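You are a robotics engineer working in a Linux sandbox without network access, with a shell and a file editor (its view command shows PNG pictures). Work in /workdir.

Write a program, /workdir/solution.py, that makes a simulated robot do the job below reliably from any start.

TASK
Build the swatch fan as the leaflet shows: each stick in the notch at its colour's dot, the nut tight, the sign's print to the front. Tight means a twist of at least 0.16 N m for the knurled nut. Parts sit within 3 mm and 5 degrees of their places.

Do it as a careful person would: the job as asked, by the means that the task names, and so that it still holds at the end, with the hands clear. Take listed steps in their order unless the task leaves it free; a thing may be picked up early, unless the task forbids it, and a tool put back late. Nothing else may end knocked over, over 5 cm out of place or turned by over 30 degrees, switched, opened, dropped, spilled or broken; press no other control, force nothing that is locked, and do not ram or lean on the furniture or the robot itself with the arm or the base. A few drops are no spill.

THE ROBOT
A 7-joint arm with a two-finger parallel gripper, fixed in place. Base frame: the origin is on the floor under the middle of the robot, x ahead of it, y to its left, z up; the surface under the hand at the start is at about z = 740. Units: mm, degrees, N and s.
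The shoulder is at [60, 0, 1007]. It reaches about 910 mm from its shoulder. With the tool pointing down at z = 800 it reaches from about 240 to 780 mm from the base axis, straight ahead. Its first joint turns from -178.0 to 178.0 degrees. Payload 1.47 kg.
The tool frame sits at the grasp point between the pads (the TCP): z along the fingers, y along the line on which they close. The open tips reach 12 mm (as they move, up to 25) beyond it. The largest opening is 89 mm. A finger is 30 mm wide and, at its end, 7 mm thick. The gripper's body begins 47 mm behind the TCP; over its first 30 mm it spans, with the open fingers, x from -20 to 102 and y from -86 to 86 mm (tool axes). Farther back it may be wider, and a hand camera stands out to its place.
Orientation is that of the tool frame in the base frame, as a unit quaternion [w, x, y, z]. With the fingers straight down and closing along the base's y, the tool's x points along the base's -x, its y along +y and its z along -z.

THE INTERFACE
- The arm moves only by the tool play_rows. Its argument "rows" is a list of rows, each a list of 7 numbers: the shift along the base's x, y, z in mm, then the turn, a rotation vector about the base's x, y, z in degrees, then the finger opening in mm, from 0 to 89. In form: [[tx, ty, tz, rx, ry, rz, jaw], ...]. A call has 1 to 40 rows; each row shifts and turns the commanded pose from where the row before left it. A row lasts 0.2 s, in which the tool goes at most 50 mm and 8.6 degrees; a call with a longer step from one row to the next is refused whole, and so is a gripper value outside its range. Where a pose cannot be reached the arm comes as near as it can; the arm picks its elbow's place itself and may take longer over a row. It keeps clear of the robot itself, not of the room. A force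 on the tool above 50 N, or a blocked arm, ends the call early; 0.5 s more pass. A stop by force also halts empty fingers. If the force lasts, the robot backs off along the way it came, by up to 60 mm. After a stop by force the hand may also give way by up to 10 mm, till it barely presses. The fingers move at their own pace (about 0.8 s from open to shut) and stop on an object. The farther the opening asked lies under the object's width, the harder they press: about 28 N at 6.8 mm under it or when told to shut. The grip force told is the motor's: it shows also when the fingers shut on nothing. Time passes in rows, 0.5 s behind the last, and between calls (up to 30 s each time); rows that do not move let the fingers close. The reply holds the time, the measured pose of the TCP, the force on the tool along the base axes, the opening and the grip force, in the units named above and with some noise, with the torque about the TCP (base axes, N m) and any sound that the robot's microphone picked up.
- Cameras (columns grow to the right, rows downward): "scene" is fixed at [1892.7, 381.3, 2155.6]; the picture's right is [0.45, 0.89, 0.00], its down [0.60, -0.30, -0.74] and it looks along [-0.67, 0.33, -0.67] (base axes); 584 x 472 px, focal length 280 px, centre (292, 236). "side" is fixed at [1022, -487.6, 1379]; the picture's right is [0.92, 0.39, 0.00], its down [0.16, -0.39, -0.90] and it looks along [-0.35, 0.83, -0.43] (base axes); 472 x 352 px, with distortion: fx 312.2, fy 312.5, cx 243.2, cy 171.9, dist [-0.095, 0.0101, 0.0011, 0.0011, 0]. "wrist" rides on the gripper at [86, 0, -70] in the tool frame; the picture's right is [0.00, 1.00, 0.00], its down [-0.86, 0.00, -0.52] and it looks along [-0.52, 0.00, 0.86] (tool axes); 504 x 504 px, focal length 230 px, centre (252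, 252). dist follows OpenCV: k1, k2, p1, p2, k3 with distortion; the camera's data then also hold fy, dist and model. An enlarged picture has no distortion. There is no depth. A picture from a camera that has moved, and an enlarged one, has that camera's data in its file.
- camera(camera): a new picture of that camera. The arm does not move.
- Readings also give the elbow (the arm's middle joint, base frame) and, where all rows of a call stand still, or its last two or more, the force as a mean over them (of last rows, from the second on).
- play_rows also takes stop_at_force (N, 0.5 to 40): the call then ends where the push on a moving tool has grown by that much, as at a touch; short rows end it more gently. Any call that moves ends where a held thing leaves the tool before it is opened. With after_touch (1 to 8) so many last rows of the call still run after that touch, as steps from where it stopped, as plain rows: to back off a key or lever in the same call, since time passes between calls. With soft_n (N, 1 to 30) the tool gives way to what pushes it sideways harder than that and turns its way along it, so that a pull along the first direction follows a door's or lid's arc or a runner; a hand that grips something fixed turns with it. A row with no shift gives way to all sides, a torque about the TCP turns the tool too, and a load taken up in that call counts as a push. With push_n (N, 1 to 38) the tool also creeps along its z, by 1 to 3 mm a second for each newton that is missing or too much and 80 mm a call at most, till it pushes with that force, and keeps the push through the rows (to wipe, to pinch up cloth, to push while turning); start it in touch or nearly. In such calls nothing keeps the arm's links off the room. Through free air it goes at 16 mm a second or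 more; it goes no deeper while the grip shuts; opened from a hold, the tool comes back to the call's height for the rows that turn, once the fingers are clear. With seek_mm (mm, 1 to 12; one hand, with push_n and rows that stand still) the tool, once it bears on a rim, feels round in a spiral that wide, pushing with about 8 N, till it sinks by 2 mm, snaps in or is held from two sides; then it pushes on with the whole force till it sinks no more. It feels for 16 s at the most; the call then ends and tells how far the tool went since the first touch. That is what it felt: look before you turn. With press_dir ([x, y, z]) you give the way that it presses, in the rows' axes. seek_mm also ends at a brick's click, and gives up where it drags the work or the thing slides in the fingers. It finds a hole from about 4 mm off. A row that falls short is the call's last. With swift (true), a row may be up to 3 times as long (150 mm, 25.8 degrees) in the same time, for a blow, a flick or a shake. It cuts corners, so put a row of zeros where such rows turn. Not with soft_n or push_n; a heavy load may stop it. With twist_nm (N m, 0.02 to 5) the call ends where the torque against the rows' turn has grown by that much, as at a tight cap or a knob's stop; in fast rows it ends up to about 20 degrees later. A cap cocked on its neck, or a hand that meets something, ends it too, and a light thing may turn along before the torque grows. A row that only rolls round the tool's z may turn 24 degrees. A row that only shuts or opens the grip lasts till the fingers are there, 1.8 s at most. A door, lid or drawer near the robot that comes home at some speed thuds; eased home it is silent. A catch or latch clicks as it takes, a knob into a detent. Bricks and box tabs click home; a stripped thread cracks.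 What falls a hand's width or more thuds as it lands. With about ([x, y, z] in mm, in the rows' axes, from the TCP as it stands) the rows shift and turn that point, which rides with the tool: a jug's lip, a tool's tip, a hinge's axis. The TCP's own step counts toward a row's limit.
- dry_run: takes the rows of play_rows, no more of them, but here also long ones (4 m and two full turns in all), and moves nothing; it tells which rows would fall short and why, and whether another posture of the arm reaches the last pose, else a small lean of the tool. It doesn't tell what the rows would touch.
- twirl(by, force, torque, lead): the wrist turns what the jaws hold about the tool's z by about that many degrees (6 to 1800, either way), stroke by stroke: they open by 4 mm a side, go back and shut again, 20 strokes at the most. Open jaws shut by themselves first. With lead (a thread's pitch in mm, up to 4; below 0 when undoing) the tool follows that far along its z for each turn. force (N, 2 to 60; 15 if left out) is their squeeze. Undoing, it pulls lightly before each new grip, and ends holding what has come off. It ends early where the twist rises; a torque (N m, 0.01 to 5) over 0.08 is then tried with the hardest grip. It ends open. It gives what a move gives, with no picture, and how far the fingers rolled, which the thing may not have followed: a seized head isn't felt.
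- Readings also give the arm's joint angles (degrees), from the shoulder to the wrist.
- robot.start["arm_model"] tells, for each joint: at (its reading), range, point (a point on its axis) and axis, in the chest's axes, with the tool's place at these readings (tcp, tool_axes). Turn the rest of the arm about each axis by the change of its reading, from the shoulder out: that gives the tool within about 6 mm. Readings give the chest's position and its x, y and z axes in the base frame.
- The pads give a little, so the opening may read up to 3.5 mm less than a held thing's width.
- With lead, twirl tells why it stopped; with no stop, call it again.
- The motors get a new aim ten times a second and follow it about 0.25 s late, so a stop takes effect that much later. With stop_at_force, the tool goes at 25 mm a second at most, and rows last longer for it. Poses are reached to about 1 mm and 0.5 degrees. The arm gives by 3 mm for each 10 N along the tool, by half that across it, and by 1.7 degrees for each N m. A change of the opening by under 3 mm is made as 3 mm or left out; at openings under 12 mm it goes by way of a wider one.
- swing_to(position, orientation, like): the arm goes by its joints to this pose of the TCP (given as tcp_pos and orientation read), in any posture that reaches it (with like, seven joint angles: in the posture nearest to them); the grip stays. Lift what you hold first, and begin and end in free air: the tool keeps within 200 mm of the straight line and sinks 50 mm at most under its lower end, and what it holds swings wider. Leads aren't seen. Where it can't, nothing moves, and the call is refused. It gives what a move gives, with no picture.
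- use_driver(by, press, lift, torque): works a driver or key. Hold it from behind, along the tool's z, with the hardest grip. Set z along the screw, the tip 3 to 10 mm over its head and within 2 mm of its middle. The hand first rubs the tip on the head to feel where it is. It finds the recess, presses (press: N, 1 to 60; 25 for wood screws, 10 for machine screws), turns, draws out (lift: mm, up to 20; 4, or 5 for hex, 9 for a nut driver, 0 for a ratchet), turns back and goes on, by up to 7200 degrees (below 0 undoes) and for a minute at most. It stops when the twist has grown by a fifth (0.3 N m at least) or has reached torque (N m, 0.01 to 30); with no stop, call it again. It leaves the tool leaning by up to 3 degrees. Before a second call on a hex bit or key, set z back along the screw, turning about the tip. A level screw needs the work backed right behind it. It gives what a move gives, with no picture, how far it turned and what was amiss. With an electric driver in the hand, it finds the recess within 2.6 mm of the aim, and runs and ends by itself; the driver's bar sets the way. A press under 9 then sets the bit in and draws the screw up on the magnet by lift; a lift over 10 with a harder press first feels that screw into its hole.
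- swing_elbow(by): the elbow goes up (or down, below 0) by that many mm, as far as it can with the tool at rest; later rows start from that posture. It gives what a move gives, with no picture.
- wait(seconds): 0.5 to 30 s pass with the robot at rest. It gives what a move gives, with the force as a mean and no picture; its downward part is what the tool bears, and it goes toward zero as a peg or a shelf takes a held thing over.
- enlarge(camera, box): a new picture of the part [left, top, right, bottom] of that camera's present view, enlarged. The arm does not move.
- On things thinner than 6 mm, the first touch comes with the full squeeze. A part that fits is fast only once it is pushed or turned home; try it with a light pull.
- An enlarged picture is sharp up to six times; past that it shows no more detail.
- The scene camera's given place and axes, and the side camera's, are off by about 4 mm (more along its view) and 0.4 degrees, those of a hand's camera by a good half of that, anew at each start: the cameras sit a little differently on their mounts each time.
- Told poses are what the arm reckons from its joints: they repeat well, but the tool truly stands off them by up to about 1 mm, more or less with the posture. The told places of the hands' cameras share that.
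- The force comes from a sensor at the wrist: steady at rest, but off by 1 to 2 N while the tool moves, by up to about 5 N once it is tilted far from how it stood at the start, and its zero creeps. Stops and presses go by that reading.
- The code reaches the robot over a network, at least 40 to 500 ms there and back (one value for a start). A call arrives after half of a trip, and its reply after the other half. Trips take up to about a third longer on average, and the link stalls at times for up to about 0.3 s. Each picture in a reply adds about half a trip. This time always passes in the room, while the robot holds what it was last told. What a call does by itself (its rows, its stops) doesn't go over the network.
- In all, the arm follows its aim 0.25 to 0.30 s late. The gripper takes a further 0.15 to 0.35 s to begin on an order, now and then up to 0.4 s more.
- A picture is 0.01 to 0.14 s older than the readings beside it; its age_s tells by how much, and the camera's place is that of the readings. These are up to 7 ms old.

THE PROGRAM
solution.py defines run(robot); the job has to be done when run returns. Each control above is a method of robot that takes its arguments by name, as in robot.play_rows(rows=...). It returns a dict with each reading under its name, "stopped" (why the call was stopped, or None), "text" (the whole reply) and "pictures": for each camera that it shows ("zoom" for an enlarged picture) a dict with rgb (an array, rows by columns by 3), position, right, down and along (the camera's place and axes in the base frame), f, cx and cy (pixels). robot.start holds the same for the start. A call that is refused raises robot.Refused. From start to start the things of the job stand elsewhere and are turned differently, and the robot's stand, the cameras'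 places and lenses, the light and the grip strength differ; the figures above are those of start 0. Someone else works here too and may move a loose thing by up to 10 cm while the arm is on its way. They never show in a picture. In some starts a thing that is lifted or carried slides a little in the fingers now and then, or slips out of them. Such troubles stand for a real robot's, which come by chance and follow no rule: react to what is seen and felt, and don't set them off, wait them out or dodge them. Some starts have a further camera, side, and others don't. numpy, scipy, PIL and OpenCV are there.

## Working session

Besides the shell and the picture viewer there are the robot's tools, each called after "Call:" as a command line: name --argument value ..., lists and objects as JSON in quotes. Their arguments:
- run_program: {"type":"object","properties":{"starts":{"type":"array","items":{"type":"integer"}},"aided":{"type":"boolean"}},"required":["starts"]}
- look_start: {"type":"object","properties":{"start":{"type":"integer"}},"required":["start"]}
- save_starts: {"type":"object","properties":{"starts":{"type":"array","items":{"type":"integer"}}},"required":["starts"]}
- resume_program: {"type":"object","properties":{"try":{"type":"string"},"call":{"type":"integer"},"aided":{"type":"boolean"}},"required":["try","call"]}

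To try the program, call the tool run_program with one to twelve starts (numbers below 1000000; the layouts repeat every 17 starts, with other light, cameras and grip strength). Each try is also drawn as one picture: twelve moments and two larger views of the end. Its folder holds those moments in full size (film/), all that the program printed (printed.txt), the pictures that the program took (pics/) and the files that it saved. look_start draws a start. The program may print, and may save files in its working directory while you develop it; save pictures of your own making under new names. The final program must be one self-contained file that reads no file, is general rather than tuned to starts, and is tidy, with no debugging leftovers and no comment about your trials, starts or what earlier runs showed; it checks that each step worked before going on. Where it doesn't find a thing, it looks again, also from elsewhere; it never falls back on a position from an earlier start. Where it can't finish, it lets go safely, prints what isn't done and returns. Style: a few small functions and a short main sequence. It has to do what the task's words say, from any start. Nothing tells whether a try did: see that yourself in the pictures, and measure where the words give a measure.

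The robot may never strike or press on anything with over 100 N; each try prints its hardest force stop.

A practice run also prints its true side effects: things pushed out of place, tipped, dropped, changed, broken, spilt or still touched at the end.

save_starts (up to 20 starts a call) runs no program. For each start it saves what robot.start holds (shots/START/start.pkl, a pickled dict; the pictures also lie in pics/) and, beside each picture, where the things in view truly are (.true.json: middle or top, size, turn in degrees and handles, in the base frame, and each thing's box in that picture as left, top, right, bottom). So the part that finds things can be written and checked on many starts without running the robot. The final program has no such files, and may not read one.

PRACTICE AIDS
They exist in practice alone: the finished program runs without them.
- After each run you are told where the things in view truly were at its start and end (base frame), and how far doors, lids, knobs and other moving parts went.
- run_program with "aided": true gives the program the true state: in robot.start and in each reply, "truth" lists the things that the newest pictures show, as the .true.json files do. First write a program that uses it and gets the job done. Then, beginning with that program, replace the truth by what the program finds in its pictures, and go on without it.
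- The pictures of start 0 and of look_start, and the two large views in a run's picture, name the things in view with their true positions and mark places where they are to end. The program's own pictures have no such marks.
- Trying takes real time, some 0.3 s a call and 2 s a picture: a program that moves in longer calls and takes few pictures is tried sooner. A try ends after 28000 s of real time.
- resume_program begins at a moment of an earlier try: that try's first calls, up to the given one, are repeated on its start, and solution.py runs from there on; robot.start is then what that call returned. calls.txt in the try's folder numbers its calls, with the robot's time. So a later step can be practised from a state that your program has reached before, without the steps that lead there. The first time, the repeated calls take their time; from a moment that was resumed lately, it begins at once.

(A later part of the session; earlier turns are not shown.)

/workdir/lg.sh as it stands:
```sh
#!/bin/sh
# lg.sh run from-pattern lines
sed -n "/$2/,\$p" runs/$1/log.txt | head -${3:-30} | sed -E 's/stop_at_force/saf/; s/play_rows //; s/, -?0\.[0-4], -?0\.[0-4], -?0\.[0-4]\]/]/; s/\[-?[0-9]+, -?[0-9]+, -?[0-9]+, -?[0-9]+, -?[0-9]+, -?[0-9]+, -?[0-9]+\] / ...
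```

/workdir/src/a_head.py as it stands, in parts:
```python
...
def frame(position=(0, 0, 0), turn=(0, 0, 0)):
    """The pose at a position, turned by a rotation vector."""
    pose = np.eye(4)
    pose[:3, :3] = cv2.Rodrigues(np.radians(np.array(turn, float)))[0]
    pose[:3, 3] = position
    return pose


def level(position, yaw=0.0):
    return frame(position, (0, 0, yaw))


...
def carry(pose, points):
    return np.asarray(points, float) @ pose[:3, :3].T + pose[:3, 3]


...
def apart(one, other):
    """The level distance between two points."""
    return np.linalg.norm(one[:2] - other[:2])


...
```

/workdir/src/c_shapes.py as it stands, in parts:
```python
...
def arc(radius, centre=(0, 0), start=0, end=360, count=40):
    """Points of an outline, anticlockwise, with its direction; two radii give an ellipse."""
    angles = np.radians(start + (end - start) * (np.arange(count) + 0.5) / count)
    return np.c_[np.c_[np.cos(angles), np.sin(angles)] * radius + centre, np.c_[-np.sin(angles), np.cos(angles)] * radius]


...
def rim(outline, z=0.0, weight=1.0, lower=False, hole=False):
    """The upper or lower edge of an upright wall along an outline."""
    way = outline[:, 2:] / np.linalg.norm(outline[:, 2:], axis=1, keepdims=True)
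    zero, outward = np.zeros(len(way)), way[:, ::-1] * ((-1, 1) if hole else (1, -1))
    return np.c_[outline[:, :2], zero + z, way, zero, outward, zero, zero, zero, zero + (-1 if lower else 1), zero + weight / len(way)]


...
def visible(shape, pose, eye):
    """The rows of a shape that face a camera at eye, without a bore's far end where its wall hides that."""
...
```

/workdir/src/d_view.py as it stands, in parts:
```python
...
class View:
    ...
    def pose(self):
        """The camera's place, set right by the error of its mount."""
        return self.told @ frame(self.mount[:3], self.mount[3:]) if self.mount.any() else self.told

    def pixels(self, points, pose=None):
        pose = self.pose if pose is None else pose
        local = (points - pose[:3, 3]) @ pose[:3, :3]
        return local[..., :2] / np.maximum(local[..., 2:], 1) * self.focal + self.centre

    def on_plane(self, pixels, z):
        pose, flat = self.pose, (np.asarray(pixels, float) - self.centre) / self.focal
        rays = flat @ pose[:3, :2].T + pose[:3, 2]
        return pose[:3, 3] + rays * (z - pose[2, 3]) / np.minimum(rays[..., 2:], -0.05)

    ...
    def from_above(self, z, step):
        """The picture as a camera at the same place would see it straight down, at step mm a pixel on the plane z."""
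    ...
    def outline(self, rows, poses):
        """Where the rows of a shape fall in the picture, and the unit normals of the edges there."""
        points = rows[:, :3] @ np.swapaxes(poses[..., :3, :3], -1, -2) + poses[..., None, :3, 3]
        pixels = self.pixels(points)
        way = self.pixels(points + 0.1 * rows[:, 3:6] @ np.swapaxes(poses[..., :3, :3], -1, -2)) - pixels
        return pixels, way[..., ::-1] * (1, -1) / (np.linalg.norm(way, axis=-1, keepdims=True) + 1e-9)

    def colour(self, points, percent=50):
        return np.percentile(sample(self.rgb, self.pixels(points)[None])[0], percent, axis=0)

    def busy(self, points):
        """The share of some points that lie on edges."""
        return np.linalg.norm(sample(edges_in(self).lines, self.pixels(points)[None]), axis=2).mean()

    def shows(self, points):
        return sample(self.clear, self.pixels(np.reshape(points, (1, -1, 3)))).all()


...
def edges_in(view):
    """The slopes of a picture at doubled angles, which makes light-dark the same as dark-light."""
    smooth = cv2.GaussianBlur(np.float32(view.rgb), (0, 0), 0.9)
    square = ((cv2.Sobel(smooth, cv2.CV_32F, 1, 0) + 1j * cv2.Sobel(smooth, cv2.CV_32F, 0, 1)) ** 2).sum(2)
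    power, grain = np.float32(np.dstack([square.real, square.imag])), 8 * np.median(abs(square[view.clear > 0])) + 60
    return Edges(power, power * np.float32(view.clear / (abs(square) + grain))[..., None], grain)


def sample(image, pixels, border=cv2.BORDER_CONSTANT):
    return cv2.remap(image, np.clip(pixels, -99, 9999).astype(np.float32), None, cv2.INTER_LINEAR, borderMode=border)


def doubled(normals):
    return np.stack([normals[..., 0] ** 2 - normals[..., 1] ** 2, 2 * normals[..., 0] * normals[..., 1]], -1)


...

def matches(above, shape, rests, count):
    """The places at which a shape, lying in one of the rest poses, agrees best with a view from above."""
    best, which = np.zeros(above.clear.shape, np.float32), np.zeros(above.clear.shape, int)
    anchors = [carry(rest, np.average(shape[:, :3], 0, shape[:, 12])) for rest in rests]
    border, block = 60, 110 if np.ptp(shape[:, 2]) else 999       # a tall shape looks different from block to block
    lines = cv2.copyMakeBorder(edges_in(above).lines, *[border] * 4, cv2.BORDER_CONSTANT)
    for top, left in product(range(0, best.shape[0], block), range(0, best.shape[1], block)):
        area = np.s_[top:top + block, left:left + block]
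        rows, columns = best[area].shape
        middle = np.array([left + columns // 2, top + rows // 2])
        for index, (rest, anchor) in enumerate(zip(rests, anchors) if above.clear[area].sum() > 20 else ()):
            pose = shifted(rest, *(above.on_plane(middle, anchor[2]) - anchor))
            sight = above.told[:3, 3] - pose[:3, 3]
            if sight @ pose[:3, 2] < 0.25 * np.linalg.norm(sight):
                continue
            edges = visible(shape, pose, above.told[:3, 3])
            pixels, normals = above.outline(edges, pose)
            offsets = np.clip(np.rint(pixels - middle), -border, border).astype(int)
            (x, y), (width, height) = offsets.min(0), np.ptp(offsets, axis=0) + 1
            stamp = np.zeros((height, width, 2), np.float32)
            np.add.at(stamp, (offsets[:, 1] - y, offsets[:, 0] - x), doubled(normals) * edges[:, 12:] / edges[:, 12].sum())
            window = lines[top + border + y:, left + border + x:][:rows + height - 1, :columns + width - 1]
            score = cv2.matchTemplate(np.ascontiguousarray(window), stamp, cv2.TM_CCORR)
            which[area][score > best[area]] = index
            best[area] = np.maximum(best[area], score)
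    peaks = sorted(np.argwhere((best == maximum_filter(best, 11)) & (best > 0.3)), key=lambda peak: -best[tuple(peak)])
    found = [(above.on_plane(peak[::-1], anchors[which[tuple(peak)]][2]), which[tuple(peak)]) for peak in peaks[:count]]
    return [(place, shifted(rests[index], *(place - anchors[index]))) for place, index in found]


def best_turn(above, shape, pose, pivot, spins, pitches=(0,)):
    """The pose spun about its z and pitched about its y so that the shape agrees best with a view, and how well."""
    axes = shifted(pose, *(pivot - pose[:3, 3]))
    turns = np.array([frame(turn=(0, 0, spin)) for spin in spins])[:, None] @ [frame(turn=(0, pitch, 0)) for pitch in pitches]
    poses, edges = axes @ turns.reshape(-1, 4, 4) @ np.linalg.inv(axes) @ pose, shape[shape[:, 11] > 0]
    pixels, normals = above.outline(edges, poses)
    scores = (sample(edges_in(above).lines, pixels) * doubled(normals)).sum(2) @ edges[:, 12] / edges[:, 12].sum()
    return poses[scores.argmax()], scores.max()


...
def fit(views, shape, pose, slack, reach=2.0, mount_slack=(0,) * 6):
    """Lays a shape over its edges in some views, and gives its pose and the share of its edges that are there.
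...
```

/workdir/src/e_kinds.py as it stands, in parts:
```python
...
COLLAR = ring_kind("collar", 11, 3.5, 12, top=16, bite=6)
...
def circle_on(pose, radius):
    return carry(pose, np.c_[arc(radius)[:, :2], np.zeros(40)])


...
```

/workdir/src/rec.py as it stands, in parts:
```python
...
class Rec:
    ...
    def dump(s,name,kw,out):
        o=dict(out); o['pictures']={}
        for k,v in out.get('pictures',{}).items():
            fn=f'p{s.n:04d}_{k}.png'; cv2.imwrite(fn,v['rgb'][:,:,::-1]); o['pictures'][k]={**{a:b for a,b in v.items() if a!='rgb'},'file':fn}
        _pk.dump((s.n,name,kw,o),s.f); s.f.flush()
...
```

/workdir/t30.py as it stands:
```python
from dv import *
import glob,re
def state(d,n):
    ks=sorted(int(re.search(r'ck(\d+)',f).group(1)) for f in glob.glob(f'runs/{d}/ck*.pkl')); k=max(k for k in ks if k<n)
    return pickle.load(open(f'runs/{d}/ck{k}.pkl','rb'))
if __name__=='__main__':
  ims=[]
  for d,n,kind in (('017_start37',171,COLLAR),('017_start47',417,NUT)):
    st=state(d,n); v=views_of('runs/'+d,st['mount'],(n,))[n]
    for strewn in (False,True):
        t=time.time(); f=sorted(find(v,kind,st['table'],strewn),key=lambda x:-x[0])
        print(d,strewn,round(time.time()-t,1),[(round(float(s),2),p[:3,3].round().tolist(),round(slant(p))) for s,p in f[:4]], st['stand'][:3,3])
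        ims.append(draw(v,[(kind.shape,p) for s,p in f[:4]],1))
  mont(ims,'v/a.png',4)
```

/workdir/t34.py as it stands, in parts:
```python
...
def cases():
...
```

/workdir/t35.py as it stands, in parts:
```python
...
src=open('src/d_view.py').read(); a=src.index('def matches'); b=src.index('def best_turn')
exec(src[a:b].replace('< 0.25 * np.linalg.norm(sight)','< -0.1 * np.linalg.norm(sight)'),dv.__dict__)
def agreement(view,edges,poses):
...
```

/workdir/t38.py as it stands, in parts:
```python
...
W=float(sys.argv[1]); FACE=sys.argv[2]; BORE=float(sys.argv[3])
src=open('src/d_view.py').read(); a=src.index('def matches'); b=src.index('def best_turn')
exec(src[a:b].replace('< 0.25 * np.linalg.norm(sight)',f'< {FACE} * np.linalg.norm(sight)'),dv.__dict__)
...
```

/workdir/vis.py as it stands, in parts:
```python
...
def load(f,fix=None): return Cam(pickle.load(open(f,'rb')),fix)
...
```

```bash
cd /workdir && for d in runs/021_* runs/016_*; do echo $d $(grep -A1 "^  slot" $d/log.txt | grep "11.0)" | sed -E 's/.*F (\[[^]]*\]) w ([0-9.]+).*/\1 \2/') $(grep "^  entry" $d/log.txt | awk '$2>-3.5' | wc -l); done; ./lg.sh 021_start52 "== the collar$" 75 190 | grep -v "pic$"
```

```text
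runs/021_start52 [-1.9, -1.5, 0.6] 10.4 2
runs/021_start53 [0.6, -0.1, 0.2] 10.9 0
runs/021_start54 0
runs/021_start56 [0.4, -0.7, 0.3] 10.7 0
runs/021_start58 [-0.2, -0.3, 0.5] 10.8 1
runs/021_start61 [-0.5, 0.4, 0.1] 10.8 2
runs/021_start63 [-5.2, -5.4, 3.6] 10.0 5
runs/021_start64 [-0.1, 0.6, 0.6] 10.7 3
runs/021_start65 [-4.2, -3.5, 1.0] 9.9 0
runs/021_start67 [2.4, 2.2, -1.5] 10.1 1
runs/016_start34 [-3.6, -2.8, 0.3] 9.9 1
runs/016_start36 0
runs/016_start37 0
runs/016_start38 [-4.8, 0.4, 1.5] 9.9 1
runs/016_start41 [-0.5, 0.6, 3.1] 11.1 1
runs/016_start43 [-0.5, 0.8, 0.4] 10.8 1
runs/016_start44 [0.5, 0.0, 0.9] 10.8 0
runs/016_start46 0
runs/016_start47 0
runs/016_start49 [-1.4, 0.7, 0.9] 10.7 6
== the collar
guess 0.81 [421.03 577.73 752.78] 0 True
#39 69.4s swing_to {} [421.2, 577.6, 875.4] F [0.1, -0.1, -0.1] w 0.0 17.8 
#40 71.0s {(2, [0.0, 0.0, 0.0], 34.0)} [421.3, 577.5, 875.3] F [0.1, 0.1, -0.2] w 34.0 0.0 
sight collar None [421.03 577.71 746.78] [(0.86, array([421.61, 579.99, 751.24]), -0.0, 0)]
#42 75.3s swing_to {} [420.9, 578.9, 874.9] F [0.2, 0.0, -0.2] w 34.0 0.0 
#43 79.0s swing_to {} [420.9, 579.8, 874.4] F [0.1, 0.1, 0.0] w 34.0 0.1 
#44 83.1s {(17, [0.7, 0.2, -84.0], 34.0), 'saf': 5} [421.6, 579.9, 791.3] F [0.1, 0.1, 0.0] w 34.0 0.1 
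#45 86.5s {(14, [0.0, 0.1, -20.9], 34.0), 'saf': 3} [421.8, 580.3, 770.6] F [0.1, -0.1, -0.1] w 34.0 0.1 
#46 88.1s {(2, [0.0, 0.0, 0.0], 14.0)} [421.8, 580.4, 770.7] F [0.1, -0.1, -0.1] w 14.0 0.0 
#47 89.7s {(2, [0.0, 0.0, 0.0], 34.0)} [421.8, 580.4, 770.7] F [0.1, -0.1, -0.1] w 34.0 0.1 
TROUBLE the collar the fingers missed it
#48 92.1s {(5, [0.0, 0.0, 124.3], 34.0)} [421.3, 579.9, 894.4] F [0.2, 0.0, -0.3] w 34.0 0.0 
#49 93.8s {(1, [0.0, 0.0, 20.4], 34.0)} [421.5, 579.6, 915.8] F [0.1, -0.1, -0.2] w 34.0 0.1 
#50 95.4s {(2, [0.0, 0.0, 0.0], 0.0)} [421.4, 579.7, 915.8] F [0.0, 0.0, -0.2] w 0.0 22.5 
#51 97.6s swing_to {} [433.2, 466.4, 952.7] F [-0.1, 0.1, -0.3] w 0.0 23.0 
#52 99.6s swing_to {} [445.6, 353.3, 990.2] F [-0.3, 0.4, -0.4] w 0.0 22.4 
#54 101.1s swing_to {} [356.1, 475.3, 990.1] F [-0.1, 0.0, -0.1] w 0.0 23.0 
#56 102.9s swing_to {} [207.2, 501.3, 990.0] F [-0.1, 0.4, -0.3] w 0.0 22.9 
guess 0.85 [452.42 525.92 753.4 ] 0 True
#58 108.7s swing_to {} [452.6, 525.9, 874.9] F [0.0, 0.1, -0.4] w 0.0 23.0 
#59 110.5s {(2, [0.0, 0.0, 0.0], 34.0)} [452.6, 526.0, 875.1] F [-0.1, 0.1, -0.3] w 34.0 0.0 
#61 113.2s swing_to {} [452.6, 526.0, 875.1] F [0.0, 0.1, -0.4] w 34.0 0.0 
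sight collar None [452.4  525.92 747.4 ] [(0.87, array([453.69, 526.44, 751.74]), 20.5, 0), (0.87, array([453.69, 526.44, 751.74]), 20.5, 0)]
#63 117.3s swing_to {} [453.7, 526.5, 875.1] F [0.1, 0.0, -0.4] w 34.0 0.1 
#64 121.4s {(17, [-0.0, -0.1, -84.2], 34.0), 'saf': 5} [453.5, 526.7, 789.6] F [0.1, -0.1, -0.3] w 34.0 0.0 
#65 124.4s {(12, [0.2, -0.3, -18.7], 34.0), 'saf': 3} [454.0, 526.4, 771.0] F [0.2, 0.0, -0.3] w 34.0 0.1 
#66 126.4s {(2, [0.0, 0.0, 0.0], 14.0)} [453.9, 526.4, 771.0] F [0.3, 0.0, -0.3] w 21.6 27.0 
#67 127.8s {(4, [0.0, 0.0, 16.0], 14.0)} [453.7, 526.4, 786.6] F [0.2, 0.0, -0.4] w 21.6 27.6 
#68 129.2s {(4, [0.8, -0.1, 94.4], 14.0)} [454.1, 526.8, 881.7] F [0.2, -0.1, -1.0] w 21.6 27.6 
#69 135.0s swing_to {} [471.8, 323.4, 881.1] F [0.3, 0.1, -0.4] w 21.6 27.4 
  held 0.89 [ 0.08  0.02 -0.76] [0.   0.04 0.  ]
  stand 0.67 [0.34 0.15 0.  ] 0.1
#72 136.3s {(2, [0.0, -0.0, -7.3], 14.0)} [471.8, 323.3, 873.5] F [0.2, 0.0, -0.4] w 21.6 27.4 
#73 137.4s {(2, [0.0, 0.1, -4.7], 14.0)} [471.3, 323.1, 869.3] F [0.3, 0.0, -0.5] w 21.6 27.7 
#74 140.1s {(10, [0.5, 0.3, -9.5], 14.0), 'saf': 2.5} [472.4, 323.7, 860.0] F [0.2, -0.2, -0.4] w 21.6 27.8 
  entry -5.8 [0.59 0.32 0.17] [0.2, -0.2, -0.4]
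#75 143.3s {(13, [-0.6, -0.3, -63.2], 14.0), 'saf': 6} [472.5, 323.4, 796.8] F [0.2, -0.1, -0.4] w 21.6 27.1 
#76 145.1s {(6, [-0.7, -0.0, -8.0, -0.5, 0.0, 0.4], 14.0), 'saf': 3} [472.4, 323.2, 788.7] F [0.3, -0.1, -0.4] w 21.6 26.9 
  down [ 0.59 -0.18 -0.1 ] [0.3, -0.1, -0.4]
#77 146.5s {(2, [0.0, 0.0, 0.0], 29.0)} [472.4, 323.1, 788.7] F [0.3, -0.2, -0.2] w 28.8 0.0 
#78 147.7s {(3, [0.0, 0.0, 12.0], 29.0)} [472.4, 323.1, 801.2] F [0.3, -0.1, -0.3] w 28.8 0.0 
#79 148.9s {(3, [0.0, 0.0, 73.8], 29.0)} [472.2, 323.0, 874.9] F [0.3, -0.2, -0.3] w 28.8 0.0 
  seated 0.71 [ 0.1   0.13 -0.54] [ 0.01 -0.29 -0.  ] False
== the collar @ 80
== the white stick
guess 0.88 [623.77  86.03 761.76] 0 True
#81 150.5s swing_to {} [646.4, 131.6, 875.2] F [0.4, -0.5, -0.3] w 28.8 0.1 
#82 151.9s {(2, [0.0, 0.0, 0.0], 22.0)} [645.7, 133.0, 875.0] F [0.5, -0.1, -0.1] w 21.6 0.1 
sight stick 0 [650.63 143.01 761.38] [(0.94, array([624.75,  86.75, 760.6 ]), 64.9, 0)]
#84 156.0s {(16, [1.1, 0.8, -75.2], 22.0), 'saf': 5} [647.6, 134.3, 800.2] F [0.0, -0.1, -0.2] w 21.6 0.1 
#85 159.2s {(13, [-0.8, -0.5, -19.9], 22.0), 'saf': 3} [646.6, 134.6, 780.4] F [0.1, -0.1, -0.2] w 21.6 0.0 
#86 160.8s {(2, [0.0, 0.0, 0.0], 2.0)} [646.6, 134.6, 780.5] F [0.0, 0.1, 0.1] w 10.1 21.7 
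#87 162.2s {(4, [0.0, 0.0, 16.0], 2.0)} [646.5, 134.6, 796.1] F [0.4, 0.0, -0.3] w 10.1 21.3 
#88 163.4s {(3, [0.1, -0.7, 78.9], 2.0)} [646.1, 133.8, 874.8] F [0.4, 0.0, -0.4] w 10.1 21.5 
#89 164.8s swing_to {} [444.4, 368.2, 873.7] F [0.1, -0.1, -0.4] w 10.1 21.1 
  held 0.91 [ 0.38 -0.15  0.11] [-0.   -0.72 -0.32]
  stand 0.65 [-0.26  0.46  0.  ] -0.02
#92 166.3s {(3, [-0.3, 0.3, -8.8, -0.5, -0.5, 0.3], 2.0)} [444.4, 368.7, 864.6] F [0.1, 0.1, -0.5] w 10.1 21.1 
#93 167.3s {(2, [-0.3, -0.2, -4.7], 2.0)} [444.6, 368.9, 860.2] F [0.0, -0.1, -0.2] w 10.1 21.8 
#94 170.0s {(10, [-0.5, -0.4, -9.3], 2.0), 'saf': 2.5} [444.8, 368.4, 851.5] F [0.1, -0.2, -0.3] w 10.1 21.5 
  entry -5.4 [ 0.68 -0.09  0.57] [0.1, -0.2, -0.3]
#95 172.8s {(11, [-0.7, 0.1, -52.3, -0.0, -0.5, 0.0], 2.0), 'saf': 6} [443.6, 368.5, 798.2] F [0.3, 0.1, -0.2] w 10.1 21.4 
```

```bash
cd /workdir && ./lg.sh 021_start52 "== the cover disc$" 60 190 | grep -v "pic$" | head -42; echo; ./lg.sh 021_start56 "== the blue stick$" 50 190 | grep -v "pic$" | head -36
```

```text
== the cover disc
guess 0.96 [205.73 457.67 766.33] 0 True
#351 622.8s swing_to {} [205.5, 458.0, 875.8] F [0.2, 0.4, -0.5] w 17.3 0.0 
#352 624.4s {(2, [0.0, 0.0, 0.0], 48.0)} [205.5, 457.8, 874.9] F [0.3, 0.3, -0.5] w 48.1 0.0 
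sight cover disc None [205.73 457.67 763.83] [(0.89, array([206.88, 458.16, 762.14]), -0.0, 0)]
#354 628.2s {(15, [1.4, 0.4, -73.6], 48.0), 'saf': 5} [207.6, 457.6, 801.3] F [0.3, 0.4, -0.2] w 48.1 0.1 
#355 631.4s {(13, [-0.7, 0.6, -20.0], 48.0), 'saf': 3} [205.6, 457.7, 781.8] F [0.3, 0.4, -0.3] w 48.1 0.1 
#356 633.4s {(2, [0.0, 0.0, 0.0], 28.0)} [205.6, 457.7, 781.9] F [0.3, 0.3, -0.2] w 36.0 27.2 
#357 634.7s {(4, [0.0, 0.0, 16.0], 28.0)} [205.8, 457.4, 798.9] F [0.4, 0.3, -0.4] w 25.2 0.1 stopped in row 4: the held thing left the tool; the commanded pose is now the measured one
TROUBLE the cover disc it slipped from the fingers
#358 636.2s {(4, [0.0, 0.0, 96.1], 28.0)} [205.4, 457.5, 895.2] F [0.3, 0.2, -0.4] w 27.5 0.1 
#359 637.1s {(1, [0.0, 0.0, 19.6], 28.0)} [205.4, 456.7, 913.7] F [0.4, 0.4, -0.2] w 27.5 0.0 
#360 638.5s {(2, [0.0, 0.0, 0.0], 0.0)} [205.4, 456.9, 913.9] F [0.5, 0.3, -0.1] w 0.0 22.3 
#361 640.1s swing_to {} [244.8, 349.7, 952.1] F [0.1, 0.4, -0.5] w 0.0 22.7 
#362 641.6s swing_to {} [284.6, 243.7, 990.0] F [0.0, 0.7, -0.5] w 0.0 22.4 
#364 644.0s swing_to {} [182.9, 381.2, 990.2] F [0.4, 0.5, -0.2] w 0.0 23.3 
#366 646.4s swing_to {} [18.8, 329.7, 989.6] F [0.3, 0.6, -0.4] w 0.0 23.0 
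guess 0.85 [205.39 456.97 763.98] 0 True
#368 649.5s swing_to {} [111.3, 393.3, 933.0] F [0.3, 0.3, -0.2] w 0.0 22.4 
#369 650.9s swing_to {} [205.2, 456.8, 875.6] F [0.3, 0.4, -0.3] w 0.0 22.9 
#370 652.7s {(2, [0.0, 0.0, 0.0], 48.0)} [204.7, 456.7, 875.5] F [0.6, 0.3, -0.3] w 48.1 0.0 
#372 655.4s swing_to {} [204.1, 455.9, 875.8] F [0.3, 0.2, -0.1] w 48.1 0.1 
sight cover disc None [205.4  456.97 761.48] [(0.95, array([207.06, 457.92, 761.67]), 0.0, 1), (0.95, array([207.06, 457.92, 761.67]), 0.0, 1)]
#374 658.4s swing_to {} [206.0, 457.9, 875.4] F [0.3, 0.3, 0.0] w 48.1 0.2 
#375 662.0s {(15, [1.1, 0.0, -74.5], 48.0), 'saf': 5} [207.8, 457.7, 800.3] F [0.5, 0.3, -0.1] w 48.1 0.1 
#376 665.2s {(13, [-0.7, 0.2, -19.4], 48.0), 'saf': 3} [206.4, 457.7, 780.8] F [0.3, 0.2, 0.0] w 48.1 0.0 
#377 667.4s {(2, [0.0, 0.0, 0.0], 28.0)} [206.4, 457.7, 780.9] F [0.4, 0.3, 0.0] w 35.3 26.9 
#378 669.0s {(4, [0.0, 0.0, 16.0], 28.0)} [206.6, 457.5, 796.7] F [0.5, 0.4, -0.2] w 35.3 27.4 
#379 670.4s {(3, [0.4, -0.5, 78.3], 28.0)} [206.7, 456.8, 875.1] F [0.3, 0.5, -0.5] w 35.3 27.3 
#380 672.5s swing_to {} [470.4, 324.0, 874.2] F [0.3, 0.4, -0.2] w 35.3 27.0 
  held 0.77 [ 0.12  0.07 -0.29] [ 0.  -0.3  0. ]
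  stand 0.39 [-0.03 -0.17  0.  ] 0.14
#383 674.1s {(2, [0.6, -0.1, -7.9], 28.0)} [471.2, 323.5, 866.1] F [0.5, 0.4, -0.2] w 35.3 27.0 
#384 675.1s {(2, [-0.2, 0.4, -4.8], 28.0)} [471.2, 323.9, 861.7] F [0.5, 0.5, 0.0] w 35.3 27.5 
#385 678.5s {(10, [-0.2, -0.0, -9.4], 28.0), 'saf': 2.5} [471.3, 323.9, 852.7] F [0.6, 0.4, -0.1] w 35.3 27.2 
  entry -5.6 [0.34 0.03 0.39] [0.6, 0.4, -0.1]
#386 679.5s {(2, [-0.3, -0.0, -5.2], 28.0), 'saf': 6} [471.1, 323.9, 846.6] F [0.5, 0.4, -0.3] w 35.3 27.2 
#387 681.1s {(5, [-0.1, -0.0, -7.1], 28.0), 'saf': 3} [471.5, 324.0, 840.6] F [0.7, 0.3, -0.2] w 35.3 26.7 
  down [0.54 0.13 1.1 ] [0.7, 0.3, -0.2]
#388 682.6s {(2, [0.0, 0.0, 0.0], 43.0)} [471.4, 324.0, 840.5] F [0.5, 0.3, -0.1] w 42.8 0.0 
#389 683.8s {(3, [0.0, 0.0, 12.0], 43.0)} [471.1, 324.0, 853.0] F [0.5, 0.4, 0.0] w 42.8 0.0 
#390 684.6s {(1, [0.0, 0.0, 22.0], 43.0)} [470.8, 323.7, 875.0] F [0.6, 0.7, 0.0] w 42.8 0.1 

== the blue stick
guess 0.74 [821.35  -9.7  760.16] 0 True
#261 516.2s swing_to {} [664.2, 154.7, 874.3] F [0.0, -0.4, -0.1] w 17.0 0.0 
#262 518.9s swing_to {} [812.5, -19.0, 874.8] F [0.2, -0.3, 0.1] w 17.0 0.0 
#263 520.5s {(2, [0.0, 0.0, 0.0], 22.0)} [812.6, -19.2, 874.8] F [0.2, -0.1, 0.1] w 21.8 0.1 
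sight stick 7 [864.25  36.43 760.2 ] [(0.99, array([820.7,  -8.6, 760.2]), 47.7, 0)]
#265 525.8s {(18, [22.8, 26.7, -78.0], 22.0), 'saf': 5} [836.0, 7.7, 796.8] F [0.2, -0.2, 0.1] w 21.8 0.2 
#266 529.0s {(13, [4.7, 5.7, -17.9], 22.0), 'saf': 3} [839.9, 11.8, 785.4] F [-0.1, 0.4, 0.7] w 22.6 0.4 stopped in row 12: touch
#267 530.4s {(5, [0.8, 1.6, -6.5], 22.0), 'saf': 3} [839.8, 11.3, 785.4] F [-0.3, -0.3, 0.9] w 22.6 0.0 stopped in row 3: touch
TROUBLE the blue stick something is in the fingers' way
#268 531.9s {(4, [0.0, 0.0, 109.2], 22.0)} [838.6, 11.9, 891.9] F [-0.3, 0.2, -1.4] w 21.8 0.2 
#269 533.0s {(1, [0.0, 0.0, 22.5], 22.0)} [837.5, 11.8, 916.2] F [-0.2, -0.5, 0.0] w 21.8 0.0 
#270 534.9s {(2, [0.0, 0.0, 0.0], 0.0)} [837.5, 11.6, 916.4] F [0.1, -0.1, -0.3] w 0.0 21.4 
#271 537.4s swing_to {} [727.8, -66.7, 952.9] F [0.1, -0.1, -0.1] w 0.0 21.0 
#272 538.9s swing_to {} [618.3, -145.5, 989.7] F [0.2, -0.1, 0.1] w 0.0 21.0 
#274 541.4s swing_to {} [619.5, -6.1, 989.3] F [0.1, -0.3, -0.3] w 0.0 20.9 
#276 543.9s swing_to {} [621.3, 133.3, 989.3] F [0.0, -0.3, -0.1] w 0.0 21.7 
guess 0.94 [820.43  -9.8  763.86] 1 True
#278 548.0s swing_to {} [712.9, 52.7, 932.1] F [0.0, -0.4, -0.3] w 0.0 21.1 
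#279 549.3s swing_to {} [758.4, 12.8, 903.1] F [0.0, -0.1, -0.2] w 0.0 21.3 
#280 550.7s swing_to {} [803.9, -28.0, 875.5] F [0.1, 0.0, 0.2] w 0.0 20.9 
#281 552.5s {(2, [0.0, 0.0, 0.0], 22.0)} [803.2, -28.8, 874.9] F [0.2, -0.2, -0.1] w 21.8 0.1 
#283 555.7s swing_to {} [803.8, -29.1, 876.0] F [0.0, -0.1, 0.1] w 21.8 0.1 
sight stick 7 [862.88  36.74 763.33] [(0.94, array([820.41,  -8.47, 761.25]), 47.7, 1), (0.94, array([820.41,  -8.46, 761.23]), 47.7, 1)]
#285 561.7s swing_to {} [802.5, -28.8, 874.8] F [0.3, -0.3, 0.0] w 21.8 0.0 
#286 566.4s {(20, [36.1, 40.3, -80.3], 22.0), 'saf': 5} [838.1, 11.4, 794.5] F [0.1, -0.4, 0.0] w 21.8 0.1 
#287 569.8s {(13, [7.8, 8.2, -16.2], 22.0), 'saf': 3} [846.1, 19.5, 778.3] F [-0.1, -0.2, 0.1] w 21.8 0.1 
#288 572.1s {(2, [0.0, 0.0, 0.0], 2.0)} [846.2, 19.4, 778.7] F [0.1, -0.2, 0.1] w 10.0 18.6 
#289 573.6s {(4, [0.0, 0.0, 16.0], 2.0)} [846.1, 19.4, 795.7] F [0.1, -0.5, -0.1] w 10.0 19.3 
#290 575.5s {(5, [-54.1, -58.1, 118.9], 2.0)} [791.8, -38.3, 914.4] F [0.2, -0.5, 0.0] w 10.0 18.8 
#291 577.9s swing_to {} [713.0, 140.3, 934.3] F [-0.1, -0.4, -0.3] w 10.0 18.7 
#292 584.3s {(28, [0.1, -0.2, -139.9], 2.0), 'saf': 5} [713.1, 140.0, 794.4] F [0.0, -0.3, -0.1] w 10.0 19.3 
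#293 587.2s {(11, [-0.0, 0.1, -16.0], 2.0), 'saf': 3} [713.6, 139.9, 779.2] F [0.2, 0.3, 1.3] w 10.0 19.4 
#294 588.8s {(2, [0.0, 0.0, 0.0], 22.0)} [712.9, 140.4, 778.2] F [0.2, -0.1, -0.3] w 21.8 0.1 
#295 590.1s {(3, [0.0, 0.0, 12.0], 22.0)} [712.6, 140.1, 789.5] F [0.2, -0.1, -0.1] w 21.8 0.1 
#296 591.6s {(3, [0.0, 0.0, 85.1], 22.0)} [712.9, 139.7, 874.6] F [0.1, -0.1, -0.5] w 21.8 0.1 
```

```bash
cd /workdir && for d in runs/01[0-6]_* runs/021_*; do [ -f $d/log.txt ] && awk -v d=$d '/^== /&&!/@/{p=$0} /left the tool/{print d, p, substr($0,1,130)}' $d/log.txt; done; ls -d runs/01[0-6]_* runs/021_* | wc -l; ./lg.sh 021_start54 "== the collar$" 400 150 | grep -n -B12 -A3 "left the tool"
```

```text
runs/016_start46 == the white stick #71 135.0s/211 swing_to {} [372.1, 415.2, 874.4] [53, 15, 0, 113, 0, 50, 126] F [-2.4, 1.2, 0.4] w 1.4 0.1 stopped: the held thing
runs/016_start46 == the white stick TROUBLE the white stick the held thing left the tool; the commanded pose is now the measured one
runs/021_start52 == the cover disc #357 634.7s/894 play_rows {'rows': (4, [0.0, 0.0, 16.0, 0.0, 0.0, 0.0], 28.0)} [205.8, 457.4, 798.9] [70, 17, 2, 125, -1, 37, 28] 
runs/021_start54 == the collar #166 344.3s/613 swing_to {} [331.7, 311.6, 931.0] [54, -23, -8, 157, 58, 19, -53] F [-0.3, 0.2, -0.1] w 13.6 0.1 heard: thud | sto
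runs/021_start54 == the collar TROUBLE the collar the held thing left the tool; the commanded pose is now the measured one
runs/021_start63 == the sign #499 1107.9s/2508 play_rows {'rows': (4, [0.0, 0.0, 16.0, 0.0, 0.0, 0.0], 0.0)} [547.7, 102.9, 808.8] [11, 18, 0, 121, 0, 40, 53] 
41
143-#155 pic
144-#156 322.1s swing_to {} [52.0, 555.9, 874.6] F [0.9, -0.6, 0.0] w 33.9 0.0 
145-#157 pic
146-sight collar None [ 52.16 556.2  751.11] [(0.84, array([ 55.63, 553.07, 749.04]), 140.8, 90), (0.84, array([ 55.63, 553.07, 749.04]), 141.0, 90)]
147-#158 325.6s swing_to {} [50.9, 556.9, 874.7] F [0.1, 0.0, 0.0] w 33.9 0.2 
148-#159 329.6s {(17, [0.4, 0.3, -84.4], 34.0), 'saf': 5} [51.6, 556.6, 789.6] F [0.3, 0.1, 0.4] w 33.9 0.1 
149-#160 332.8s {(13, [-0.3, 0.6, -19.3], 34.0), 'saf': 3} [51.5, 556.7, 769.8] F [0.2, 0.0, 0.3] w 33.9 0.0 
150-#161 334.8s {(2, [0.0, 0.0, 0.0], 14.0)} [51.3, 556.9, 770.9] F [0.1, -0.4, 2.8] w 20.3 16.9 
151-#162 336.2s {(4, [0.0, 0.0, 16.0], 14.0)} [51.5, 556.6, 786.1] F [0.2, 0.1, -0.1] w 20.3 16.8 
152-#163 338.0s {(5, [0.0, 0.0, 134.9], 14.0)} [51.3, 557.0, 921.7] F [0.4, 0.2, 0.1] w 20.3 16.5 
153-#164 340.2s swing_to {} [148.1, 471.7, 924.8] F [0.0, -0.1, 0.0] w 20.3 16.6 
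154-#165 342.3s swing_to {} [243.7, 387.4, 928.1] F [0.0, 0.2, -0.1] w 20.3 16.6 
155:#166 344.3s swing_to {} [331.7, 311.6, 931.0] F [-0.3, 0.2, -0.1] w 13.6 0.1 heard: thud | stopped: the held thing left the tool; the commanded pose i
156:TROUBLE the collar the held thing left the tool; the commanded pose is now the measured one
157-#167 345.9s {(2, [0.0, 0.0, 0.0], 0.0)} [331.4, 311.9, 931.0] F [0.2, -0.2, 0.1] w 0.0 22.8 
158-#168 347.4s swing_to {} [328.9, 204.1, 960.8] F [0.4, 0.5, -0.1] w 0.0 22.6 
159-#169 348.7s swing_to {} [325.5, 96.9, 989.6] F [0.3, 0.4, 0.2] w 0.0 23.4 
```

```bash
cd /workdir && time python3 t34.py
```

```text
29
real	0m4.667s
user	0m4.599s
sys	0m0.192s
```

View /workdir/v/a.png

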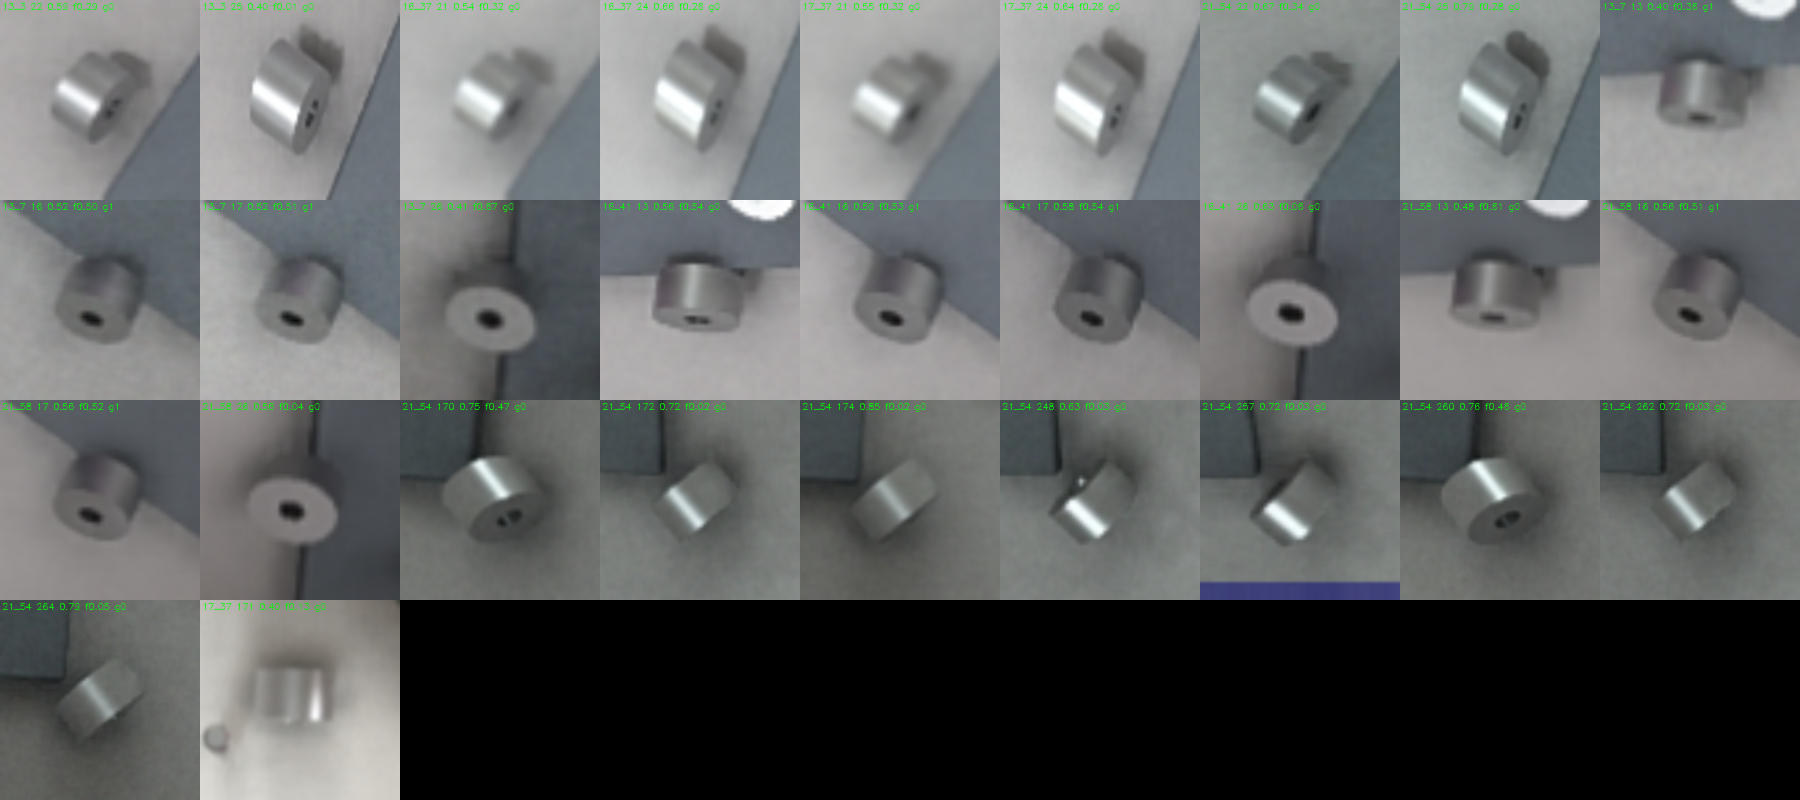

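```bash
cd /workdir && cat > t39.py <<'E'
from t34 import *
import dv,sys
src=open('src/d_view.py').read(); a=src.index('def matches'); b=src.index('def best_turn')
exec(src[a:b].replace('< 0.25 * np.linalg.norm(sight)','< -0.1 * np.linalg.norm(sight)').replace('best > 0.3','best > 0.2'),dv.__dict__)
sheen=np.vstack([rim(arc(11,count=56),-12*sh,2/4) for sh in (0.2,0.4,0.6,0.8)]); sheen[:,3:6]=(0,0,1); sheen[:,9:12]=0
sh=COLLAR.shape.copy(); sh[np.linalg.norm(sh[:,:2],axis=1)<5,12]*=0.5
MARK=np.vstack([sh,sheen])
def agree(v,p,M):
    e=visible(M,p,v.pose[:3,3]); px,nn=v.outline(e,p); return (sample(edges_in(v).lines,px[None])[0]*doubled(nn)).sum(1)@e[:,12]/max(e[:,12].sum(),1e-6)
rows=[]
for ci,(d,mid,st,vs) in enumerate(cases()):
    for v in vs:
        z=st['table']+13; above=v.from_above(z,1.0)
        rests=[level((0,0,z),yaw)@frame(turn=(0,tilt,0)) for tilt in (25,45,67,90) for yaw in range(0,360,20)]
        for k,(pl,g) in enumerate(dv.matches(above,MARK,rests,40)):
            m=carry(g,COLLAR.middle)
            if np.linalg.norm(m[:2])<240 or np.linalg.norm(m[:2]-(60,0))>850: continue
            true=apart(v.on_plane(v.pixels(m),mid[2]),mid)<9
            ring=lambda r:circle_on(frame(m),r)
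            sur=[above.busy(ring(r)) for r in (4,8,16,19,22,26,30)]
            if not true and np.mean(sur[3:6])>0.45: continue
            p,s=fit([v],COLLAR.shape,g,(4,4,4,10,10,0))
            col=v.colour(ring(5)); sat=np.ptp(col)/col.mean()
            rows.append(dict(c=ci,d=d,n=v.n,k=k,true=true,t=agree(above,g,MARK),t2=agree(above,p,MARK),sh=agree(above,p,sheen),s=s,sur=sur,sat=sat,p=p,g=g,m=carry(p,COLLAR.middle),clear=above.shows(ring(14))))
    print(d,len(rows),flush=True)
pickle.dump(rows,open('rows39.pkl','wb'))
E
time python3 t39.py
python3 - <<'E'
import pickle,numpy as np
np.set_printoptions(precision=2,suppress=True,linewidth=170)
R=pickle.load(open('/workdir/rows39.pkl','rb'))
for r in R:
    if r['true']: print(r['c'],r['d'],r['n'],'k',r['k'],*[f"{k}{r[k]:.2f}" for k in('t','t2','sh','s','sat')],np.array(r['sur']),round(np.degrees(np.arccos(abs(r['p'][2,2])))))
E
```

```text
Traceback (most recent call last):
  File "/workdir/t39.py", line 24, in <module>
    rows.append(dict(c=ci,d=d,n=v.n,k=k,true=true,t=agree(above,g,MARK),t2=agree(above,p,MARK),sh=agree(above,p,sheen),s=s,sur=sur,sat=sat,p=p,g=g,m=carry(p,COLLAR.middle),clear=above.shows(ring(14))))
                                                                                                  ~~~~~^^^^^^^^^^^^^^^
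  File "/workdir/t39.py", line 9, in agree
    e=visible(M,p,v.pose[:3,3]); px,nn=v.outline(e,p); return (sample(edges_in(v).lines,px[None])[0]*doubled(nn)).sum(1)@e[:,12]/max(e[:,12].sum(),1e-6)
                                                               ~~~~~~^^^^^^^^^^^^^^^^^^^^^^^^^^^^
  File "/workdir/src/d_view.py", line 72, in sample
    return cv2.remap(image, np.clip(pixels, -99, 9999).astype(np.float32), None, cv2.INTER_LINEAR, borderMode=border)
           ~~~~~~~~~^^^^^^^^^^^^^^^^^^^^^^^^^^^^^^^^^^^^^^^^^^^^^^^^^^^^^^^^^^^^^^^^^^^^^^^^^^^^^^^^^^^^^^^^^^^^^^^^^
cv2.error: OpenCV(4.12.0) /io/opencv/modules/imgproc/src/imgwarp.cpp:1703: error: (-215:Assertion failed) !_map1.empty() in function 'remap'


real	0m4.192s
user	0m4.226s
sys	0m0.141s
Traceback (most recent call last):
  File "<stdin>", line 3, in <module>
FileNotFoundError: [Errno 2] No such file or directory: '/workdir/rows39.pkl'
```

```bash
cd /workdir && python3 - <<'E'
s=open('t39.py').read()
s=s.replace("e=visible(M,p,v.pose[:3,3]); px","e=visible(M,p,v.pose[:3,3])\n    if not len(e): return 0\n    px")
open('t39.py','w').write(s)
E
time python3 t39.py
python3 - <<'E'
import pickle,numpy as np
np.set_printoptions(precision=2,suppress=True,linewidth=170)
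R=pickle.load(open('/workdir/rows39.pkl','rb'))
for r in R:
    if r['true']: print(r['c'],r['d'],r['n'],'k',r['k'],*[f"{k}{r[k]:.2f}" for k in('t','t2','sh','s','sat')],np.array(r['sur']),round(np.degrees(np.arccos(abs(r['p'][2,2])))))
E
```

```text
013_start3 374
016_start37 727
017_start37 1080
021_start54 1471
013_start7 1819
016_start41 2131
021_start58 2413
021_start54 2465
021_start54 2552
017_start37 2562
017_start39 2562
0 013_start3 22 k 6 t0.46 t20.56 sh0.61 s0.49 sat0.01 [0.77 0.78 0.46 0.42 0.29 0.16 0.12] 87
0 013_start3 25 k 3 t0.55 t20.55 sh0.67 s0.77 sat0.01 [0.77 0.78 0.52 0.43 0.26 0.15 0.15] 89
0 013_start3 25 k 26 t0.40 t20.45 sh0.47 s0.27 sat0.00 [0.52 0.83 0.38 0.39 0.3  0.19 0.15] 75
1 016_start37 21 k 13 t0.38 t20.34 sh0.06 s0.44 sat0.02 [0.83 0.79 0.46 0.45 0.31 0.18 0.13] 29
1 016_start37 24 k 5 t0.51 t20.52 sh0.61 s0.61 sat0.02 [0.87 0.76 0.52 0.5  0.32 0.17 0.14] 88
2 017_start37 21 k 17 t0.40 t20.36 sh0.13 s0.46 sat0.02 [0.81 0.82 0.5  0.46 0.32 0.18 0.13] 29
2 017_start37 24 k 6 t0.53 t20.49 sh0.60 s0.54 sat0.02 [0.77 0.78 0.5  0.49 0.32 0.16 0.14] 87
3 021_start54 22 k 5 t0.50 t20.54 sh0.56 s0.60 sat0.05 [0.78 0.72 0.4  0.36 0.26 0.14 0.11] 89
3 021_start54 25 k 4 t0.51 t20.52 sh0.63 s0.75 sat0.05 [0.79 0.75 0.47 0.38 0.25 0.12 0.11] 89
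3 021_start54 25 k 10 t0.46 t20.46 sh0.43 s0.40 sat0.06 [0.56 0.78 0.36 0.37 0.27 0.17 0.13] 74
4 013_start7 13 k 8 t0.47 t20.43 sh0.52 s0.57 sat0.00 [0.77 0.66 0.48 0.35 0.25 0.13 0.11] 21
4 013_start7 13 k 19 t0.38 t20.19 sh0.00 s0.24 sat0.01 [0.56 0.66 0.52 0.34 0.23 0.15 0.18] 45
4 013_start7 16 k 4 t0.50 t20.60 sh0.44 s0.83 sat0.03 [0.65 0.65 0.46 0.33 0.22 0.15 0.12] 37
4 013_start7 17 k 8 t0.53 t20.60 sh0.50 s0.81 sat0.02 [0.59 0.64 0.47 0.29 0.19 0.14 0.11] 38
4 013_start7 26 k 1 t0.51 t20.46 sh-0.08 s0.84 sat0.02 [0.53 0.63 0.42 0.43 0.37 0.28 0.18] 37
5 016_start41 13 k 4 t0.42 t20.56 sh0.59 s0.60 sat0.00 [0.78 0.76 0.55 0.4  0.28 0.15 0.11] 37
5 016_start41 16 k 0 t0.60 t20.68 sh0.61 s0.89 sat0.01 [0.7  0.69 0.55 0.39 0.22 0.14 0.11] 38
5 016_start41 16 k 18 t0.36 t20.28 sh0.44 s0.39 sat0.10 [0.74 0.75 0.43 0.41 0.29 0.19 0.17] 83
5 016_start41 17 k 1 t0.53 t20.67 sh0.62 s0.88 sat0.02 [0.69 0.64 0.48 0.36 0.21 0.13 0.12] 38
5 016_start41 26 k 0 t0.59 t20.58 sh0.21 s0.87 sat0.02 [0.6  0.48 0.44 0.31 0.3  0.25 0.23] 74
5 016_start41 26 k 1 t0.53 t20.55 sh0.04 s0.88 sat0.02 [0.55 0.64 0.48 0.46 0.37 0.26 0.19] 36
6 021_start58 13 k 12 t0.47 t20.39 sh0.00 s0.31 sat0.03 [0.72 0.73 0.63 0.45 0.24 0.12 0.19] 42
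6 021_start58 16 k 0 t0.55 t20.65 sh0.57 s0.87 sat0.03 [0.7  0.72 0.55 0.45 0.25 0.15 0.13] 38
6 021_start58 16 k 39 t0.35 t20.28 sh0.41 s0.40 sat0.04 [0.83 0.74 0.44 0.44 0.24 0.19 0.16] 81
6 021_start58 17 k 6 t0.45 t20.65 sh0.56 s0.87 sat0.03 [0.69 0.69 0.56 0.42 0.24 0.14 0.11] 37
6 021_start58 26 k 0 t0.54 t20.53 sh0.20 s0.86 sat0.04 [0.62 0.45 0.44 0.35 0.29 0.29 0.26] 73
6 021_start58 26 k 2 t0.52 t20.52 sh0.04 s0.88 sat0.03 [0.61 0.65 0.53 0.49 0.4  0.27 0.23] 36
7 021_start54 170 k 14 t0.40 t20.38 sh0.33 s0.42 sat0.03 [0.44 0.68 0.51 0.38 0.36 0.32 0.24] 67
7 021_start54 170 k 31 t0.50 t20.56 sh0.53 s0.73 sat0.03 [0.87 0.65 0.54 0.49 0.35 0.24 0.18] 89
7 021_start54 172 k 19 t0.36 t20.33 sh0.13 s0.33 sat0.04 [0.54 0.64 0.53 0.4  0.31 0.2  0.18] 29
7 021_start54 172 k 31 t0.19 t20.24 sh-0.22 s0.36 sat0.03 [0.94 0.51 0.45 0.42 0.32 0.27 0.17] 31
7 021_start54 174 k 29 t0.45 t20.25 sh-0.27 s0.28 sat0.03 [0.87 0.57 0.44 0.34 0.27 0.2  0.17] 24
8 021_start54 248 k 23 t0.42 t20.48 sh0.48 s0.54 sat0.05 [0.47 0.65 0.52 0.51 0.28 0.2  0.19] 87
8 021_start54 257 k 21 t0.40 t20.50 sh0.44 s0.47 sat0.02 [0.39 0.59 0.53 0.46 0.25 0.16 0.14] 86
8 021_start54 260 k 22 t0.50 t20.58 sh0.51 s0.76 sat0.04 [0.85 0.67 0.58 0.48 0.36 0.24 0.15] 89
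8 021_start54 262 k 21 t0.34 t20.33 sh0.06 s0.40 sat0.05 [0.45 0.62 0.49 0.41 0.28 0.2  0.17] 32
8 021_start54 264 k 25 t0.42 t20.48 sh0.61 s0.50 sat0.03 [0.59 0.66 0.38 0.34 0.26 0.2  0.17] 87
8 021_start54 264 k 28 t0.45 t20.49 sh0.00 s0.18 sat0.03 [0.9  0.6  0.41 0.34 0.26 0.21 0.17] 23
9 017_start37 171 k 1 t0.45 t20.44 sh0.48 s0.40 sat0.04 [0.79 0.68 0.6  0.58 0.52 0.44 0.42] 55
9 017_start37 171 k 34 t0.30 t20.33 sh0.11 s0.41 sat0.03 [0.69 0.71 0.7  0.62 0.51 0.37 0.33] 29
real	6m21.850s
user	6m16.846s
sys	0m1.027s
```

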